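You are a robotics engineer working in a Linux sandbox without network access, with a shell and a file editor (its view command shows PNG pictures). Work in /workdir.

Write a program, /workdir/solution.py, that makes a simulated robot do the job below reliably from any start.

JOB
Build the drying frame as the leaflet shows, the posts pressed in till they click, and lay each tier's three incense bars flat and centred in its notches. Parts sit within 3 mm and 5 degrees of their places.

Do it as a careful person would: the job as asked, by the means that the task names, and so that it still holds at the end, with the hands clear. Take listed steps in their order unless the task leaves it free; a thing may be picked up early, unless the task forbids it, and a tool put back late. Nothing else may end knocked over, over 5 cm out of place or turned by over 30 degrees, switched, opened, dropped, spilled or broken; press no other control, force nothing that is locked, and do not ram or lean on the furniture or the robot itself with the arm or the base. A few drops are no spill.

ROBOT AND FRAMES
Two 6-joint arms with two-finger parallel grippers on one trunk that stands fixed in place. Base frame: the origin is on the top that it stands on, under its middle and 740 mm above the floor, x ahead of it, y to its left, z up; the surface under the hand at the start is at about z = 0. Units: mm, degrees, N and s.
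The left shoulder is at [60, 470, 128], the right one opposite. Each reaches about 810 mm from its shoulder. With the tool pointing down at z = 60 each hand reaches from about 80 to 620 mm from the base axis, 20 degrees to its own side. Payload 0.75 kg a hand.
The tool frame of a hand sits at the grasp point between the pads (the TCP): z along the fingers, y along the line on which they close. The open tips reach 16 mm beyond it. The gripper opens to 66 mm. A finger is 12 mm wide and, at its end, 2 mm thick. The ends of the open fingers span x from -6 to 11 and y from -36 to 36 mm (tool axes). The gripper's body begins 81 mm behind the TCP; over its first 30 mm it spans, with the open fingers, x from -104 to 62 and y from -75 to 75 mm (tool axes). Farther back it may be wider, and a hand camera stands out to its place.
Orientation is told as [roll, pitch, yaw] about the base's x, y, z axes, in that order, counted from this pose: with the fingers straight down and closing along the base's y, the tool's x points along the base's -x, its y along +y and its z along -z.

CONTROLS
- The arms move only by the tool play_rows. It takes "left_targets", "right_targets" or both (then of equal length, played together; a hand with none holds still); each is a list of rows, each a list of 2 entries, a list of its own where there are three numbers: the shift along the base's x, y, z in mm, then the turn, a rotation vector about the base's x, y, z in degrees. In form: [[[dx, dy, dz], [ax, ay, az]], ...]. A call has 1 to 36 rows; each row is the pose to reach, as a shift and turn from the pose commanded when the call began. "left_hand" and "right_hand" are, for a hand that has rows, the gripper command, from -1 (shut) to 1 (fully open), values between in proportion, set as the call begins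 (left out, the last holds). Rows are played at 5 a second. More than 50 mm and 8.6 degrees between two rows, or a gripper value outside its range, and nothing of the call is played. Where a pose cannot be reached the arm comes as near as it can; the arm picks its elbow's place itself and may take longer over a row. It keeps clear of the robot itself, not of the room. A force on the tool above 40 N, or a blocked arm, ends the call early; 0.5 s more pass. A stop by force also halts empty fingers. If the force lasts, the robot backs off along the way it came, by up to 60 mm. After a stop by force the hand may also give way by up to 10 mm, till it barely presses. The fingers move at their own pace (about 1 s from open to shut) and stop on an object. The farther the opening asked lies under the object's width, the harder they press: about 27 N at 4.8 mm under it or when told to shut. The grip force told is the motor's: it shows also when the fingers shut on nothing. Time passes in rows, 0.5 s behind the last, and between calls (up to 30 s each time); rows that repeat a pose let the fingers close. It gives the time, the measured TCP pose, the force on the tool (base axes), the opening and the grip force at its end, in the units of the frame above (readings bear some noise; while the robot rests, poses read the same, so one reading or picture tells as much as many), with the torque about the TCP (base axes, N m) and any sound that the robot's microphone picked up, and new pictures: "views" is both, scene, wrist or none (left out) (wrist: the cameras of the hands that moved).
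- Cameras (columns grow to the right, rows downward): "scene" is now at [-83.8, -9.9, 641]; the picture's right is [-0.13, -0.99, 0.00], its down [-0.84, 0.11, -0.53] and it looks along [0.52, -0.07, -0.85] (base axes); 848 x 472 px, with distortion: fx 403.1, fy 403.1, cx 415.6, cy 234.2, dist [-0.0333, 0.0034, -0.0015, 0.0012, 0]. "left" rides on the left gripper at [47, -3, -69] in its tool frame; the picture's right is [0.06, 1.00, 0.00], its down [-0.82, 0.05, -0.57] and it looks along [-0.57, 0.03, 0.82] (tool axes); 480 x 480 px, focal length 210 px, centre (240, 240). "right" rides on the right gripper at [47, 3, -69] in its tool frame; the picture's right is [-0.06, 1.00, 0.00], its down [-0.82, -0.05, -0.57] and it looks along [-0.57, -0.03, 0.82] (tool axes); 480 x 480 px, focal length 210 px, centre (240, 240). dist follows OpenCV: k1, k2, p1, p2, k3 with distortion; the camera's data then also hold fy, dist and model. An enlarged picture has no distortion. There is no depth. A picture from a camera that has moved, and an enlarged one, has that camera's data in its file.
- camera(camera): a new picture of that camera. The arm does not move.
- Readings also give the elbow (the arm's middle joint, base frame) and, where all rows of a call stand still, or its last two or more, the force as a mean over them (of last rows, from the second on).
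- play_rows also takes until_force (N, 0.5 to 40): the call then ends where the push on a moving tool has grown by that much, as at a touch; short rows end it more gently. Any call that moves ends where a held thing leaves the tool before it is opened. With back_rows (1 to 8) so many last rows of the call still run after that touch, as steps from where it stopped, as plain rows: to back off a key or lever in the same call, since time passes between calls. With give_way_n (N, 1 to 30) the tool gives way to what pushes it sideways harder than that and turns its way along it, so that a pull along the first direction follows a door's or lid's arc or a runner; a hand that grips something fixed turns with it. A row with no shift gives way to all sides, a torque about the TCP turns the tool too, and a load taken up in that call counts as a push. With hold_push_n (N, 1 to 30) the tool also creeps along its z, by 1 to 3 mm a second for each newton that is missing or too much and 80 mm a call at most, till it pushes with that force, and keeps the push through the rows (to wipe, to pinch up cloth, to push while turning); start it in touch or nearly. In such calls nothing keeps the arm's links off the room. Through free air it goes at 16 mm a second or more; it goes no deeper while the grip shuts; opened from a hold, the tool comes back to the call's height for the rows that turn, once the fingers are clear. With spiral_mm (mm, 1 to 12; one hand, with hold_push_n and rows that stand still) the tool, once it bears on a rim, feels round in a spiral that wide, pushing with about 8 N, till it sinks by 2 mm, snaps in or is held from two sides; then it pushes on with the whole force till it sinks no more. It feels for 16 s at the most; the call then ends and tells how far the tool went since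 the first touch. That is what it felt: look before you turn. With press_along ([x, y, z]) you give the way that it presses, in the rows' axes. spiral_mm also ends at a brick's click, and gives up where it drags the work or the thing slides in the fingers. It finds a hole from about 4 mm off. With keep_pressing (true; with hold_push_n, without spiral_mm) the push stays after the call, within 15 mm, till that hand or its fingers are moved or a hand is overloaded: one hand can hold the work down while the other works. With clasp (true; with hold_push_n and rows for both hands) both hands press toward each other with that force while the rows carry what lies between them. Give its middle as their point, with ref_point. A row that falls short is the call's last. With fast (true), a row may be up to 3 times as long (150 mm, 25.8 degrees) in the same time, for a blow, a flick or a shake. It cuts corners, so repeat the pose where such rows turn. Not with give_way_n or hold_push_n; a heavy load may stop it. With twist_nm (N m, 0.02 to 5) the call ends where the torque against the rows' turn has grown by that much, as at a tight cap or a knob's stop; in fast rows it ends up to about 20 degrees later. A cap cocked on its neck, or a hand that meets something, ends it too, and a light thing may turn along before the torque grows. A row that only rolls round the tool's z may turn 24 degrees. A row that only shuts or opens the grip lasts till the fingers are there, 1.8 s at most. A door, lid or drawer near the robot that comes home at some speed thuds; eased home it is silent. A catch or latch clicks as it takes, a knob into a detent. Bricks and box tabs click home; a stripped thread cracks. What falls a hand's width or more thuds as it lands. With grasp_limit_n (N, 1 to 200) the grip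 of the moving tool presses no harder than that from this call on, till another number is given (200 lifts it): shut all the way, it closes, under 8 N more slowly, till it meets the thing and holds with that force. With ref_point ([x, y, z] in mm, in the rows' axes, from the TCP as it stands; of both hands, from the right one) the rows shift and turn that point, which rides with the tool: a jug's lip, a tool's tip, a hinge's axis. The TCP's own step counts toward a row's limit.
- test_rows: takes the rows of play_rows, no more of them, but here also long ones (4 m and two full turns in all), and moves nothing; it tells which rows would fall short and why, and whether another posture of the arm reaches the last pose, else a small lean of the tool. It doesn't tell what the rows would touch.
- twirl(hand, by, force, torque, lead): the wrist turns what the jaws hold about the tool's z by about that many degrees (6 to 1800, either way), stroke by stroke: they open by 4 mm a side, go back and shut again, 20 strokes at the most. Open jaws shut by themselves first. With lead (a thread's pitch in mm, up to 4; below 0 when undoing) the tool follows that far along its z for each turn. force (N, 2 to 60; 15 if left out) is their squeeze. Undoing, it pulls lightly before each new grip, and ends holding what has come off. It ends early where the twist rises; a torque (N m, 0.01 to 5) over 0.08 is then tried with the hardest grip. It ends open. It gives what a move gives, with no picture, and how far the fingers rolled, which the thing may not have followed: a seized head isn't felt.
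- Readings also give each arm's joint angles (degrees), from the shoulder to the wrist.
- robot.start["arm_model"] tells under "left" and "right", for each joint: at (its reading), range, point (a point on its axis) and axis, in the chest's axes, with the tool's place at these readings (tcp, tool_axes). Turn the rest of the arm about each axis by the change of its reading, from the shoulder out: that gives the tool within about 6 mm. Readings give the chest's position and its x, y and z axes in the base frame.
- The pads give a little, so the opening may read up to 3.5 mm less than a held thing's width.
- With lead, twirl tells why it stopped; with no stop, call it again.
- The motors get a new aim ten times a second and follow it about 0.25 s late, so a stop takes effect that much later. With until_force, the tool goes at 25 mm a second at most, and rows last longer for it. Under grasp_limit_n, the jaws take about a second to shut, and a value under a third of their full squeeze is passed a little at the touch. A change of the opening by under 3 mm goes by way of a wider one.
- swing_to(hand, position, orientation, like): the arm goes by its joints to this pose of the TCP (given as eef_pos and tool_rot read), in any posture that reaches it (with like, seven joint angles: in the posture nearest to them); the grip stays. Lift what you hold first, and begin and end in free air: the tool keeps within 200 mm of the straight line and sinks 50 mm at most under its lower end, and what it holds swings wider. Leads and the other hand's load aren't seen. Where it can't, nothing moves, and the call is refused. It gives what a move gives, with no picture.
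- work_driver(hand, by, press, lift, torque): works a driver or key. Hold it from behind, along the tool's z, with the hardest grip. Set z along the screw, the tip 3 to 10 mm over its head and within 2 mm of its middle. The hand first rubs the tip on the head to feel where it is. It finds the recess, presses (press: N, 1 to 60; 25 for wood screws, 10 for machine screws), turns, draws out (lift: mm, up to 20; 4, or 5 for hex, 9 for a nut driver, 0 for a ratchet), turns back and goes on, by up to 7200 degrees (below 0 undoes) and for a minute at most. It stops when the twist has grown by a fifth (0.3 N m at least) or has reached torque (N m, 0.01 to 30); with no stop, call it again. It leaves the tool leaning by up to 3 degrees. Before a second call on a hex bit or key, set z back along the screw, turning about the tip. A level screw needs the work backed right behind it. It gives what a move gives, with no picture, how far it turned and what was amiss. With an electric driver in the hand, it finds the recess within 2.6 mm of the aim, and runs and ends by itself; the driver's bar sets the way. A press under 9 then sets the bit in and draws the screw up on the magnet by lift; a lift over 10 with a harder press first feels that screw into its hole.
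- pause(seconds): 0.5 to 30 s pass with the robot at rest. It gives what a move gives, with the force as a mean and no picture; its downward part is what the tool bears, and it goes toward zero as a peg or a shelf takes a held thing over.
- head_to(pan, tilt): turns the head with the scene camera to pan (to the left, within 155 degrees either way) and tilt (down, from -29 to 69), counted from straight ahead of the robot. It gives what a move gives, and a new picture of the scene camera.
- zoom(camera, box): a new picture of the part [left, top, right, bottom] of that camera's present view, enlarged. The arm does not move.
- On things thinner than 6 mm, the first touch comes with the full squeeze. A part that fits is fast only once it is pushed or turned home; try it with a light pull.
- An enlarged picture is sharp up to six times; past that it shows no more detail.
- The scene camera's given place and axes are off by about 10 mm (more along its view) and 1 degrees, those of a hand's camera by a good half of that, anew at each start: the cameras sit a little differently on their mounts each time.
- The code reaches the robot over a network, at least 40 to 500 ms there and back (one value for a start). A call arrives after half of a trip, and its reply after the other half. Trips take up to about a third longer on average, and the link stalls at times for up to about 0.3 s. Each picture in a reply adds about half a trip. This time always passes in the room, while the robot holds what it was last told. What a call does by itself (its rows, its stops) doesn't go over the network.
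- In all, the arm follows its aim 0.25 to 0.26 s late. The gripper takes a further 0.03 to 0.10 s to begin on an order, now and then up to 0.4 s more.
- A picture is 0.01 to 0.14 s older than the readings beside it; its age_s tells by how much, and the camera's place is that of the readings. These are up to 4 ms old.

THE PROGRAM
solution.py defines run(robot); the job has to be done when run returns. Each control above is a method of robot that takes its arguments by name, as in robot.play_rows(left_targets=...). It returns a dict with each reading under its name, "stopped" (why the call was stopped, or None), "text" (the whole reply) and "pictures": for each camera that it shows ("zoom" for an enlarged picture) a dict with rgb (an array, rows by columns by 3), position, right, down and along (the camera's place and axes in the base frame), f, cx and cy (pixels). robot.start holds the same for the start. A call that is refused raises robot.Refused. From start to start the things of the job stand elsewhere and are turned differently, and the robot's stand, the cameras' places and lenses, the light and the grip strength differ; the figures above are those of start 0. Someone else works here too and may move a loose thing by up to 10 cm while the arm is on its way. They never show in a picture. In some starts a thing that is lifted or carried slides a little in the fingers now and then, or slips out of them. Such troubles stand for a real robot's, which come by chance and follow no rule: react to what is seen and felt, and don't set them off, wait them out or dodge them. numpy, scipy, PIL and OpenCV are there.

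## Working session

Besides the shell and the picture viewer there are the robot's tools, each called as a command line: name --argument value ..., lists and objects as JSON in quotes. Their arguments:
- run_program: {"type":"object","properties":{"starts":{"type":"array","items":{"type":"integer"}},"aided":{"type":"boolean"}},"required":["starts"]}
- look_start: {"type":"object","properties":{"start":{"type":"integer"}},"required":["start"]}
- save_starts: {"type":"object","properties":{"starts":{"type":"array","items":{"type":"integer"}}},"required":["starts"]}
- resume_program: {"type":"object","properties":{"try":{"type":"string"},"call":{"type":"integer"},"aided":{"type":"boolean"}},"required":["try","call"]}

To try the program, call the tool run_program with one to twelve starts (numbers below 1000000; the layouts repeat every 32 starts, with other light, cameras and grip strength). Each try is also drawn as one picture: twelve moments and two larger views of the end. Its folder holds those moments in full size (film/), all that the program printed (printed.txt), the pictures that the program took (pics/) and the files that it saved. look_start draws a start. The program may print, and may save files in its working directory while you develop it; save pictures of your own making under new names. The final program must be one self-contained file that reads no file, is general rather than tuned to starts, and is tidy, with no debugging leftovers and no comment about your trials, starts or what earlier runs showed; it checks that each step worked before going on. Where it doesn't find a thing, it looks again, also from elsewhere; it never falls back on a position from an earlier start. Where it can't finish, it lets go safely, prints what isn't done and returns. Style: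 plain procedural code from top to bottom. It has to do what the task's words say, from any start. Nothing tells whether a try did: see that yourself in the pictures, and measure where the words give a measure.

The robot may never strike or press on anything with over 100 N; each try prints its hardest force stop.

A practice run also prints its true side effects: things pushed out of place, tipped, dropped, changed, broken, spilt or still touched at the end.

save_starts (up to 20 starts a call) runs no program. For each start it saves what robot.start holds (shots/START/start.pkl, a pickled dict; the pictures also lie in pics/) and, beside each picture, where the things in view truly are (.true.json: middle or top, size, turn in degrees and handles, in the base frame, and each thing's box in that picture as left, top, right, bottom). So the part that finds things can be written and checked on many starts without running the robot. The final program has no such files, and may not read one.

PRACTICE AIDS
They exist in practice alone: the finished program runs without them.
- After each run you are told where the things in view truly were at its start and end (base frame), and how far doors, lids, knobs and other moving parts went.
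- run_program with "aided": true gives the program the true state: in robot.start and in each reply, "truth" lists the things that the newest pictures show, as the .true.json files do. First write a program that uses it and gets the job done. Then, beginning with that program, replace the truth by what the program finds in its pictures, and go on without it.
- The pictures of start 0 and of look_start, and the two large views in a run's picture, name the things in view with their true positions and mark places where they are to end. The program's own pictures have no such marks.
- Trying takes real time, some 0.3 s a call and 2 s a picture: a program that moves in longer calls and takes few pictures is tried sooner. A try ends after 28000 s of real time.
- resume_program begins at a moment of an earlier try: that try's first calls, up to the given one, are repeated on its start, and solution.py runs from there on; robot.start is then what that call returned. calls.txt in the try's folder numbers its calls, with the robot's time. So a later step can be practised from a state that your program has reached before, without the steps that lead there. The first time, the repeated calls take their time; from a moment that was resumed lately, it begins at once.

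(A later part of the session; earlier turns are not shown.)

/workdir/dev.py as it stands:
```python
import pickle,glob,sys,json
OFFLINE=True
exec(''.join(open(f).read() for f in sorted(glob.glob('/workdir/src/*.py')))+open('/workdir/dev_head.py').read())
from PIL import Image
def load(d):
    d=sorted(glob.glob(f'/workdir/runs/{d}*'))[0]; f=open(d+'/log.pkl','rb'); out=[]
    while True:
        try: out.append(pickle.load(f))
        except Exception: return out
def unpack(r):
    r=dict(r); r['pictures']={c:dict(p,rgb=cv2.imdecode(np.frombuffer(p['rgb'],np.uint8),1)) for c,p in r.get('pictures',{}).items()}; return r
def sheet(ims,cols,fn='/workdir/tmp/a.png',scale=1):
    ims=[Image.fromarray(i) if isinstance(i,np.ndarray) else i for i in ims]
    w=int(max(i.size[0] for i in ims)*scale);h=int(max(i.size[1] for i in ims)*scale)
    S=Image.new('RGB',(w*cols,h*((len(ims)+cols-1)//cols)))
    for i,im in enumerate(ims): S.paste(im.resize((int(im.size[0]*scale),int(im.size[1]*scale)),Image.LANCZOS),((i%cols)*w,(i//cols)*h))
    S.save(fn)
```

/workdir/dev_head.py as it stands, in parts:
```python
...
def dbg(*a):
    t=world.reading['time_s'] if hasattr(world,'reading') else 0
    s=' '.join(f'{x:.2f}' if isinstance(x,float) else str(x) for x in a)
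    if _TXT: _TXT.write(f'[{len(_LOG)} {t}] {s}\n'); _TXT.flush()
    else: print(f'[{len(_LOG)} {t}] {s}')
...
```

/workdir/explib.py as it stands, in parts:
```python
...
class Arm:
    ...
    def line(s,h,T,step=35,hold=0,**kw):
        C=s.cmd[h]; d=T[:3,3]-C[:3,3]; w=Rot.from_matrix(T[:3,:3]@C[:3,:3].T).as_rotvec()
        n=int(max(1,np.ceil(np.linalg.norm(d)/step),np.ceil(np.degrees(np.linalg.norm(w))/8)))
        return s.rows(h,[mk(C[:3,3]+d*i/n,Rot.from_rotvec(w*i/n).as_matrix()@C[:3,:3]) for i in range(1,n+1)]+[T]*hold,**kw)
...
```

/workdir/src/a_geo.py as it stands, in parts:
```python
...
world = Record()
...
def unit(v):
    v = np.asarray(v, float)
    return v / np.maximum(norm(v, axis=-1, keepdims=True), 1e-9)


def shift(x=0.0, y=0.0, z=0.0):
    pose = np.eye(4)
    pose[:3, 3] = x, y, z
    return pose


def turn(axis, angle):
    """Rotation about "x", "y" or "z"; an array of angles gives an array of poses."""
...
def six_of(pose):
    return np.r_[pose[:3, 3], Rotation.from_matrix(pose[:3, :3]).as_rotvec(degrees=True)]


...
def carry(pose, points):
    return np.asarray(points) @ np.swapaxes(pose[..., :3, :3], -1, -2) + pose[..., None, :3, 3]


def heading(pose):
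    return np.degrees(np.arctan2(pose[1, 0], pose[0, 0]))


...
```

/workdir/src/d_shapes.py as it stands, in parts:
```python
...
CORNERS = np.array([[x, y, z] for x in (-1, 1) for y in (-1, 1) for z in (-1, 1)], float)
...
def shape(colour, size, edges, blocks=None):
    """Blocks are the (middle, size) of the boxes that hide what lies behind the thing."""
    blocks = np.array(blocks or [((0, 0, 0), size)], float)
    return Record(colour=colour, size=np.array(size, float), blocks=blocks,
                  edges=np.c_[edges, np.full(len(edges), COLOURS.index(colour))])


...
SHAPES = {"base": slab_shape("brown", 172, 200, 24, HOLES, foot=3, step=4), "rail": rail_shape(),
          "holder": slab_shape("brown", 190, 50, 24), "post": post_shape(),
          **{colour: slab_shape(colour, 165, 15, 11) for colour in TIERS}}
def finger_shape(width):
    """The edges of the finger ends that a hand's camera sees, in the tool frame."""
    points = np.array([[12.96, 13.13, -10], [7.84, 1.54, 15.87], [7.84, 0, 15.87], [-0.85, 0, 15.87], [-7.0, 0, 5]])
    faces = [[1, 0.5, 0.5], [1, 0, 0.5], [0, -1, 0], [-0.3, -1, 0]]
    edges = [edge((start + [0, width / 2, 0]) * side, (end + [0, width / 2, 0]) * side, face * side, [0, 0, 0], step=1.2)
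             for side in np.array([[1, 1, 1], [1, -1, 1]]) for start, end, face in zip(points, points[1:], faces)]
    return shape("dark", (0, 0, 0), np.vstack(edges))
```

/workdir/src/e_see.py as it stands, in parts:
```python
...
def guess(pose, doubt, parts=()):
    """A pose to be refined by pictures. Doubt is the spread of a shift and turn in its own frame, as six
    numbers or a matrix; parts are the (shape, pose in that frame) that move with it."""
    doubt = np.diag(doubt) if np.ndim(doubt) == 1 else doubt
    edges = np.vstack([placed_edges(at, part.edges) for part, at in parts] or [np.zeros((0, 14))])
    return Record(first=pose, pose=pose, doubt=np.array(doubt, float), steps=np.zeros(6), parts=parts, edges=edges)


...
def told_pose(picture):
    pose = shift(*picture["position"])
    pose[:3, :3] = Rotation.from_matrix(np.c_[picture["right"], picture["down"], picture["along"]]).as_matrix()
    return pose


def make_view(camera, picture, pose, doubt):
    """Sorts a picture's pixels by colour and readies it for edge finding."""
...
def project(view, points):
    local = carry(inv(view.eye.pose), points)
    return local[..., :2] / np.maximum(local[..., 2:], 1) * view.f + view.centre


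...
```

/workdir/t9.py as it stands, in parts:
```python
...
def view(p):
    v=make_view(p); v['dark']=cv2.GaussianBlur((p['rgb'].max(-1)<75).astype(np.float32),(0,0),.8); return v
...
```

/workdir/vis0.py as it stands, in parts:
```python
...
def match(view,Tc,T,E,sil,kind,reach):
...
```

View /workdir/tmp/a.png

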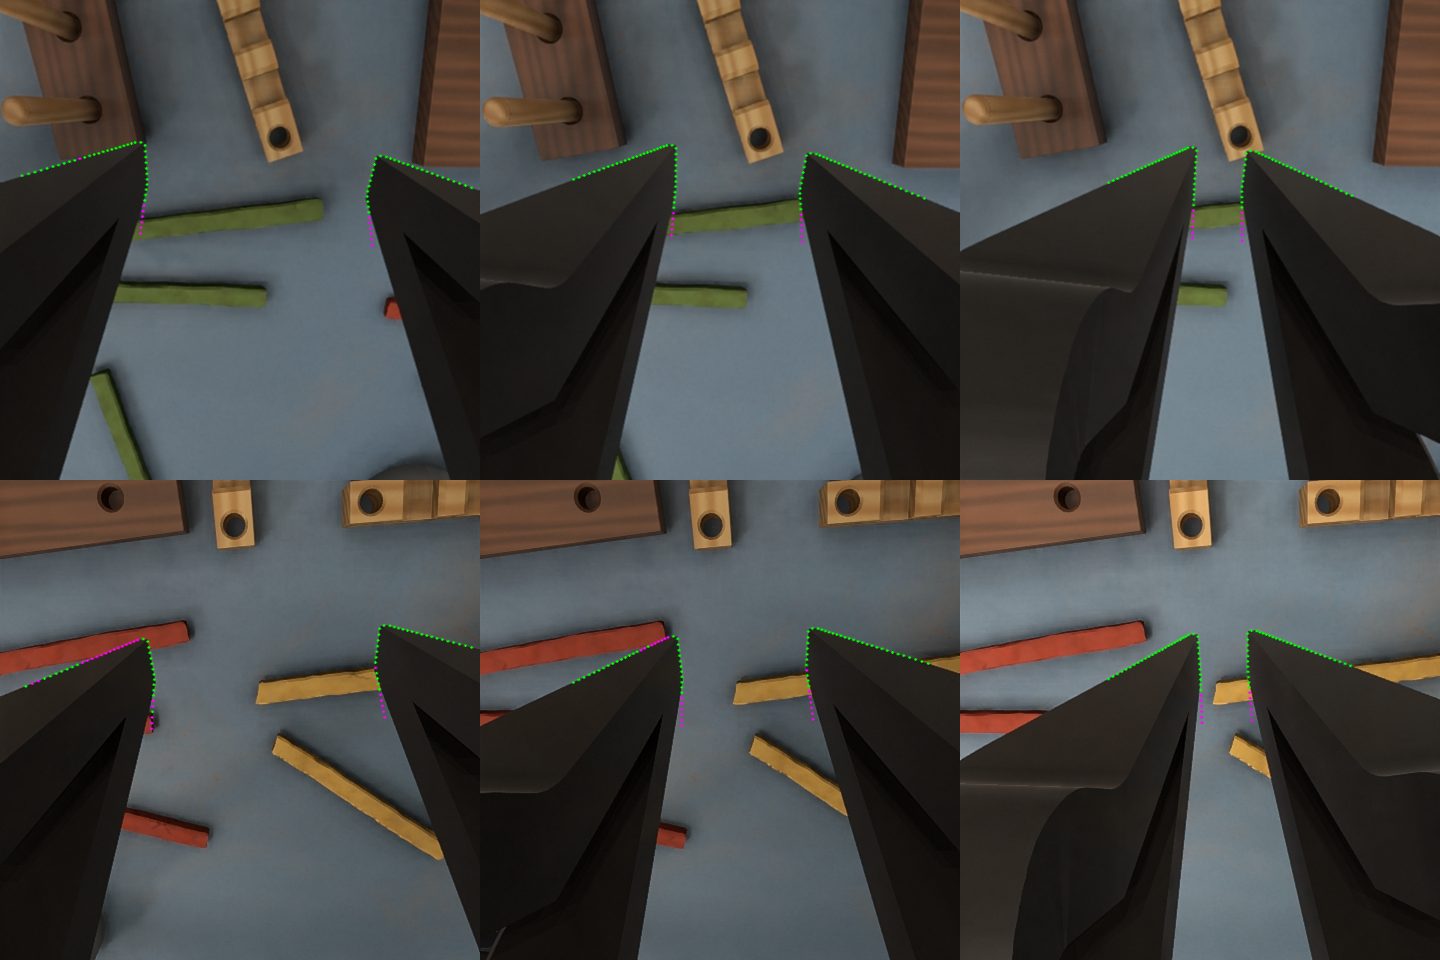

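```bash
cd /workdir; python3 - <<'E'
s=open('src/d_shapes.py').read()
s=s.replace(", [-0.85, 0, 15.87], [-7.0, 0, 5]])",", [-0.85, 0, 15.87]])").replace(", [0, -1, 0], [-0.3, -1, 0]]",", [0, -1, 0]]")
open('src/d_shapes.py','w').write(s)
E
cat > src/f_find.py <<'E'
# ---------------------------------------------------------------- finding the things

NEEDED = {"base": 1, "holder": 1, "post": 4, "rail": 6, "green": 3, "red": 3, "yellow": 3}
HOLDER_SEATS = [shift(x, 0, 51) @ turn("y", -90) for x in (-69.75, -23.25, 23.25, 69.75)]
CELL = 2.5
PLAN = np.stack(np.meshgrid(np.arange(-220, 820, CELL), np.arange(-620, 620, CELL), indexing="ij"), -1)


def things_of(kind):
    return [thing for thing in world.things if thing.kind == kind]


def parts_of(things):
    return [(SHAPES[thing.kind], thing.pose) for thing in things]


def without(things, *left_out):
    return [thing for thing in things if not any(thing is other for other in left_out)]


def corners_of(part, pose):
    return carry(pose, CORNERS * part.size / 2)


def level_doubt(pose, slide, spin, rise=0.0, tilt=0.0):
    """A doubt given along the table's axes, turned into the frame of the pose."""
    return np.kron(np.eye(2), pose[:3, :3].T) * [slide, slide, rise, tilt, tilt, spin]


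def from_above(view, mask, height, outside=0.0):
    """A mask of the picture as it lies on the plan of the table, at that height."""
    pixels = project(view, np.dstack([PLAN, np.full(PLAN.shape[:2], height)])).astype(np.float32)
    return cv2.remap(mask.astype(np.float32), pixels, None, cv2.INTER_LINEAR, borderValue=outside)


def covered_by(view, parts):
    mask = np.zeros(view.size[::-1], np.uint8)
    for part, pose in parts:
        corners = corners_of(part, pose)
        if ((corners - view.eye.pose[:3, 3]) @ view.eye.pose[:3, 2]).min() > 5:
            cv2.fillConvexPoly(mask, cv2.convexHull(project(view, corners).round().astype(np.int32)), 1)
    return cv2.dilate(mask, np.ones((3, 3))) > 0


def likely_places(view, part, roll, count):
    """The poses on the table where the most unexplained colour lies in the shape of the part."""
    length, width, height = np.abs(turn("x", roll)[:3, :3] @ part.size)
    known = covered_by(view, parts_of(world.things))
    own = from_above(view, view.masks[part.colour] & ~known, height / 2) * world.table
    unseen = from_above(view, view.masks["dark"] | known, height / 2, outside=1) * world.table
    reach = int(np.hypot(length + height + 20, width + height + 20) / 2 / CELL) + 1
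    cells = np.stack(np.meshgrid(*[np.arange(-reach, reach + 1) * CELL] * 2, indexing="ij"), -1)
    angles, scores = np.arange(0, 180, 5), []
    for angle in angles:
        beyond = (np.abs(cells @ turn("z", angle)[:2, :2]) - [length / 2, width / 2]).max(-1)
        inside, around = beyond < 0, (beyond > height / 2) & (beyond < height / 2 + 10)
        scores.append(cv2.filter2D(own + 0.3 * unseen, -1, inside / inside.sum())
                      - cv2.filter2D(own, -1, around / around.sum()))
    best, angle = np.max(scores, 0), angles[np.argmax(scores, 0)]
    places = []
    while len(places) < count and best.max() > 0.42:
        cell = np.unravel_index(np.argmax(best), best.shape)
        places.append(shift(*PLAN[cell], height / 2) @ turn("z", angle[cell]) @ turn("x", roll))
        best[(np.abs((PLAN - PLAN[cell]) @ places[-1][:2, :2]) < [length / 3, width]).all(-1)] = 0
    return places


def test_place(view, kind, pose, doubt, others):
    body = guess(pose, doubt, [(SHAPES[kind], np.eye(4))])
    fit([view], [body], parts_of(others))
    return body


def overlaps(kind, pose):
    """Whether a thing in this pose would lie within a known one."""
    spine = carry(pose, np.outer(np.linspace(-0.45, 0.45, 25), [SHAPES[kind].size[0], 0, 0]))
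    return any((np.abs(carry(inv(thing.pose), spine)) < SHAPES[thing.kind].size / 2).all(1).mean() > 0.25
               for thing in world.things)


def add_thing(kind, pose):
    world.things.append(Record(kind=kind, pose=pose, slot=None))
    dbg("found", kind, six_of(pose)[:3], heading(pose))  #D


def find_missing(view):
    """Adds the things that the view shows and that are not known yet."""
    for kind, needed in NEEDED.items():
        if kind == "post":
            for pose in [holder.pose @ seat for holder in things_of("holder") for seat in HOLDER_SEATS]:
                if len(things_of(kind)) < needed and not overlaps(kind, pose):
                    body = test_place(view, kind, pose, level_doubt(pose, 2, 0, 0.5, 1), world.things)
                    if body.match[0] > 0.35:
                        add_thing(kind, body.pose)
        missing = needed - len(things_of(kind))
        places = likely_places(view, SHAPES[kind], 0, missing + 3) if missing else []
        bodies = [test_place(view, kind, pose, level_doubt(pose, 5, 3), world.things) for pose in places]
        dbg(kind, [(int(b.pose[0, 3]), int(b.pose[1, 3]), round(float(b.match[0]), 2), int(b.shown[0])) for b in bodies]) if bodies else 0  #D
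        for body in sorted(bodies, key=lambda each: -each.match[0]):
            if len(things_of(kind)) < needed and body.match[0] > 0.5 and not overlaps(kind, body.pose):
                add_thing(kind, body.pose)


def table_in(view):
    """The outline of the blue table top on the plan."""
    blue = cv2.morphologyEx(from_above(view, view.masks["table"], 0), cv2.MORPH_OPEN, np.ones((9, 9))) > 0.5
    return cv2.convexHull(np.argwhere(blue)[:, ::-1].astype(np.int32))


E
cat > t15.py <<'E'
exec(open('dev.py').read())
import time,io,contextlib
def undist(p):
    K=np.array([[p['f'],0,p['cx']-.5],[0,p.get('fy',p['f']),p['cy']-.5],[0,0,1]]); return dict(p,rgb=cv2.undistort(p['rgb'],K,np.array(p['dist'],float)))
KN={'base':'base','rail':'rail','pine':'green','rose':'red','sandal':'yellow'}
ims=[]
for s in map(int,sys.argv[1:]):
    st=pickle.load(open(f'shots/{s}/start.pkl','rb')); p=undist(st['pictures']['scene']); world.casts={}; world.things=[]
    tr=json.load(open(glob.glob(f'shots/{s}/pics/*scene*.true.json')[0])); tr=tr if isinstance(tr,list) else tr['things']
    v=make_view('scene',p,told_pose(p),np.zeros(6)); t0=time.time()
    hull=table_in(v); world.table=cv2.fillConvexPoly(np.zeros(PLAN.shape[:2],np.float32),hull,1)
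    f=io.StringIO()
    with contextlib.redirect_stdout(f): find_missing(v)
    print(s,{k:len(things_of(k)) for k in NEEDED if len(things_of(k))!=NEEDED[k]},round(time.time()-t0,1))
    for l in f.getvalue().splitlines():
        if 'found' not in l and len(sys.argv)<4: print('    ',l)
    for t in world.things:
        if t.kind in('post','holder'): continue
        d=min([np.hypot(*(t.pose[:2,3]-x['centre'][:2])) for x in tr if any(a in x['name'] and b==t.kind for a,b in KN.items())]+[999])
        if d>25: print('    wrong',t.kind,t.pose[:3,3],d)
    im=v.rgb.copy()
    for t in world.things: cv2.polylines(im,[cv2.convexHull(project(v,corners_of(SHAPES[t.kind],t.pose)).round().astype(np.int32))],True,(255,0,255))
    ims.append(im[:,100:748])
sheet(ims[:6],min(2,len(ims)))
E
python3 t15.py 0 1;  python3 t15.py $(seq 2 19)
```

```text
0 {'base': 0, 'rail': 5, 'green': 2, 'red': 2, 'yellow': 2} 25.3
     [0 0] base [(424, -34, 0.5, 191), (370, -34, 0.21, 196)]
     [0 0] holder [(338, 287, 0.5, 176), (365, -35, 0.5, 176), (479, -23, 0.63, 171), (442, -102, 0.48, 169)]
     [0 0] post [(618, 325, 0.6, 98), (647, 350, 0.66, 71), (432, 109, 0.64, 98), (390, 115, 0.65, 97), (480, -170, 0.6, 97), (500, 202, 0.57, 97), (427, -178, 0.62, 97)]
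     [0 0] rail [(463, 206, 0.94, 163), (411, -301, 0.91, 164), (391, -233, 0.95, 165), (550, -171, 0.54, 118), (461, -302, 0.52, 162), (513, 207, 0.58, 162), (413, 207, 0.45, 164), (363, -301, 0.52, 165), (399, 118, 0.87, 165)]
     [0 0] green [(289, 148, 0.61, 128), (225, 154, 0.51, 128), (160, 268, 0.48, 128), (300, 203, 0.42, 124), (158, 329, 0.35, 125), (209, 212, 0.3, 128)]
     [0 0] red [(245, -56, 0.6, 128), (166, -53, 0.49, 128), (87, -186, 0.89, 128), (257, -109, 0.41, 128), (156, -2, 0.4, 128), (174, -112, 0.38, 128)]
     [0 0] yellow [(555, -390, 0.72, 128), (289, -235, 0.47, 128), (261, -287, 0.57, 128), (494, -391, 0.38, 128), (600, -382, 0.49, 128), (289, -187, 0.36, 119)]
    wrong rail [ 550.88 -171.99   14.  ] 103.69523240599035
1 {} 21.2
     [0 0] base [(429, -56, 0.97, 193), (379, -64, 0.35, 196), (489, -46, 0.33, 186)]
     [0 0] holder [(446, 255, 0.86, 161), (380, 253, 0.44, 171), (511, 257, 0.44, 156)]
     [0 0] post [(483, 98, 0.63, 97), (418, 92, 0.49, 98), (628, -258, 0.87, 75), (425, -208, 0.62, 98)]
     [0 0] rail [(408, -307, 0.97, 163), (426, 190, 0.92, 158), (436, 139, 0.86, 160), (441, 92, 0.9, 163), (440, -253, 0.95, 157), (385, -210, 0.95, 164), (460, -314, 0.55, 162), (360, -301, 0.5, 164), (489, 138, 0.59, 158)]
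     [0 0] green [(139, 100, 0.74, 128), (310, 209, 0.85, 128), (258, 207, 0.96, 128), (317, 264, 0.57, 128), (261, 151, 0.54, 128), (121, 152, 0.3, 128)]
     [0 0] red [(272, 18, 1.0, 128), (96, -164, 0.98, 128), (221, -30, 0.85, 128), (283, 70, 0.6, 128), (217, -85, 0.47, 128), (262, -36, 0.61, 128)]
     [0 0] yellow [(264, -358, 0.74, 128), (521, -418, 0.87, 128), (200, -304, 0.75, 128), (265, -409, 0.45, 128), (210, -358, 0.45, 128), (190, -249, 0.54, 128)]
2 {} 21.6
3 {} 20.2
4 {} 24.9
    wrong base [379.73 -34.45  12.  ] 36.300279788414166
    wrong rail [ 344.91 -184.73   14.  ] 36.11367380474267
    wrong rail [372.48 150.34  14.  ] 37.56148480380269
    wrong rail [  78.36 -179.53   14.  ] 31.68085012781821
    wrong rail [ 377.99 -271.49   14.  ] 36.09410535258135
    wrong rail [381.04 106.49  14.  ] 37.99019597530171
    wrong rail [377.57 205.07  14.  ] 38.538770939203204
    wrong green [253.09 145.56   5.5 ] 35.28899079367849
    wrong green [188.72 161.57   5.5 ] 34.36397330975582
    wrong green [ 31.94 152.63   5.5 ] 33.08377368591187
    wrong red [123.97   5.16   5.5 ] 31.083825381624408
    wrong red [210.45 -53.83   5.5 ] 34.54973376041111
    wrong yellow [ 160.43 -270.97    5.5 ] 32.81367857276075
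    wrong yellow [ 262.28 -355.2     5.5 ] 31.877690943476555
    wrong yellow [ 428.11 -380.89    5.5 ] 45.30013740955661
5 {} 22.1
    wrong rail [ 491.98 -287.13   14.  ] 25.62010031515642
    wrong rail [396.12 332.37  14.  ] 25.628325940787228
6 {'base': 0, 'post': 3, 'rail': 5} 24.5
7 {'green': 2, 'yellow': 0} 23.8
8 {} 27.0
9 {} 17.1
    wrong rail [ 442.39 -383.83   14.  ] 26.857511007653947
    wrong yellow [ 303.06 -323.75    5.5 ] 25.08126750878693
    wrong yellow [ 245.73 -389.54    5.5 ] 25.197671371897773
10 {} 21.1
11 {} 15.8
    wrong rail [ 388.28 -283.6    14.  ] 32.61100133635211
    wrong rail [ 443.08 -227.71   14.  ] 31.723364204138864
    wrong rail [ 443.69 -355.21   14.  ] 35.21301953798251
    wrong red [ 285.8  -112.66    5.5 ] 25.855383047889166
    wrong yellow [ 120.8  -251.18    5.5 ] 28.112337173096243
    wrong yellow [ 397.21 -430.67    5.5 ] 36.690929481266295
    wrong yellow [ 230.46 -285.34    5.5 ] 29.689581557181693
12 {'base': 0, 'rail': 5, 'yellow': 2} 17.3
13 {'rail': 5, 'green': 2, 'yellow': 0} 26.6
14 {'holder': 0} 19.1
    wrong rail [591.91 315.06  14.  ] 215.39527324925515
15 {'yellow': 2} 17.8
16 {'yellow': 2} 17.6
17 {'rail': 5, 'green': 2} 17.7
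18 {'rail': 4} 18.7
19 {} 15.7
```

```bash
cd /workdir; cat > t16.py <<'E'
exec(open('t15.py').read().split("KN=")[0])
ims=[]
for s in range(20):
    st=pickle.load(open(f'shots/{s}/start.pkl','rb')); p=undist(st['pictures']['scene']); world.casts={}; world.things=[]
    tr=json.load(open(glob.glob(f'shots/{s}/pics/*scene*.true.json')[0])); tr=tr if isinstance(tr,list) else tr['things']
    v=make_view('scene',p,told_pose(p),[12,12,15,1.2,1.2,1.2])
    b=[t for t in tr if 'base' in t['name']][0]; B=shift(*b['centre'])@turn('z',b['yaw']+90)
    body=test_place(v,'base',B,np.zeros(6),[])
    H=PLAN[0,0]+table_in(v)[:,0,::-1]*CELL; H=cv2.approxPolyDP(H.astype(np.float32),8,True)[:,0]; d=np.roll(H,-1,0)-H; n=unit(d[:,::-1]*[1,-1]); n*=np.sign((n*(H-H.mean(0))).sum(1))[:,None]; o=[]
    for w in([1,0],[0,-1]):
        i=np.argmax(norm(d,axis=1)*(n@w>.9)); o.append((round(np.degrees(np.arctan2(n[i,1],n[i,0]))),int(n[i]@H[i]),int(norm(d[i]))))
    print(s,b['centre'][:2],b['yaw']+90,body.match,v.eye.steps,o,'max x',max(t['centre'][0] for t in tr))
    im=np.dstack([from_above(v,v.rgb[...,c],0) for c in range(3)]).astype(np.uint8)
    cv2.polylines(im,[table_in(v)],True,(255,255,0))
    c=(carry(B,[[135,-210,0],[135,210,0]])[:,:2]-PLAN[0,0])/CELL; cv2.line(im,*[tuple(int(a) for a in x[::-1]) for x in c],(255,0,0))
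    ims.append(im[::-1,::-1].copy())
sheet([ims[i] for i in (0,2,4,5,8,9,11,13,14,16,17,19)],4,scale=.75)
E
python3 t16.py
```

```text
0 [423.0, -32.0] 6.0 [0.99] [ 0.16  0.07 -1.51 -0.06 -0.06  0.18] [(1, 742, 927), (-90, 620, 517)] max x 643.0
1 [421.0, -43.0] 10.0 [0.98] [-0.54  0.02  0.15 -0.48 -0.26 -0.62] [(0, 745, 1142), (-90, 620, 795)] max x 514.0
2 [408.0, -14.0] -1.0 [1.] [-0.84  0.32 -0.65  0.54  0.41 -0.05] [(0, 742, 1165), (-90, 620, 807)] max x 596.0
3 [421.0, -38.0] -8.0 [1.] [-0.45  0.43 -0.14  0.09  0.63 -0.14] [(-1, 744, 922), (-90, 620, 697)] max x 519.0
4 [416.0, -33.0] 3.0 [0.99] [-0.31 -1.02  0.72  1.25  0.16  0.21] [(0, 748, 1155), (-90, 620, 582)] max x 473.0
5 [420.0, -52.0] 4.0 [1.] [-0.62  0.53 -0.12  0.63 -0.8  -0.92] [(0, 743, 1177), (-90, 620, 827)] max x 503.0
6 [420.0, -48.0] 9.0 [1.] [-0.18 -0.07 -1.52 -0.01  0.35  0.45] [(0, 742, 1175), (-90, 620, 795)] max x 635.0
7 [379.0, -57.0] 2.0 [1.] [ 0.08  0.38 -0.94 -0.02  0.74  0.41] [(0, 686, 1172), (-90, 620, 810)] max x 528.0
8 [411.0, -45.0] 0.0 [0.96] [ 0.56 -0.03  0.11  0.18  0.29  0.77] [(0, 754, 997), (-90, 620, 792)] max x 423.0
9 [422.0, -42.0] 7.0 [0.99] [-0.59  0.34  1.04 -0.21 -0.37  0.39] [(0, 746, 1080), (-90, 620, 800)] max x 456.0
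10 [407.0, -24.0] -3.0 [1.] [-0.67 -0.53  0.68  0.56 -0.12  0.79] [(0, 743, 1175), (-90, 616, 592)] max x 534.0
11 [428.0, -35.0] -4.0 [0.98] [-0.98 -0.24  0.88 -0.32 -0.88 -0.39] [(1, 749, 1175), (-90, 620, 842)] max x 522.0
12 [403.0, -34.0] 2.0 [1.] [ 0.68 -0.35 -1.04  0.38 -0.19 -0.59] [(1, 747, 1135), (-90, 620, 835)] max x 442.0
13 [432.0, -72.0] 0.0 [1.] [-0.33  0.49 -1.14 -0.44 -0.4   0.15] [(1, 740, 1172), (-90, 620, 705)] max x 567.0
14 [409.0, -76.0] -1.0 [1.] [ 0.21 -0.11 -0.47 -0.34 -0.5  -0.51] [(0, 744, 1172), (-90, 620, 832)] max x 471.0
15 [362.0, -10.0] 4.0 [1.] [-0.32 -0.44  1.12  0.11  0.39  0.84] [(-1, 687, 950), (-90, 590, 527)] max x 428.0
16 [320.0, -50.0] -3.0 [1.] [-0.03 -0.8  -0.29  0.02 -0.57 -0.34] [(0, 642, 1172), (-90, 620, 667)] max x 348.0
17 [379.0, 2.0] 2.0 [0.98] [-0.25 -0.17 -0.93  0.34  0.46  0.14] [(0, 696, 1095), (-90, 595, 580)] max x 379.0
18 [413.0, -27.0] 3.0 [1.] [ 0.16 -0.04 -0.87  0.44 -0.12  0.65] [(1, 745, 1175), (-90, 620, 835)] max x 639.0
19 [257.0, -2.0] 3.0 [1.] [ 0.29 -0.58  0.22  0.01  0.1  -0.59] [(1, 595, 1105), (-90, 596, 632)] max x 333.0
```

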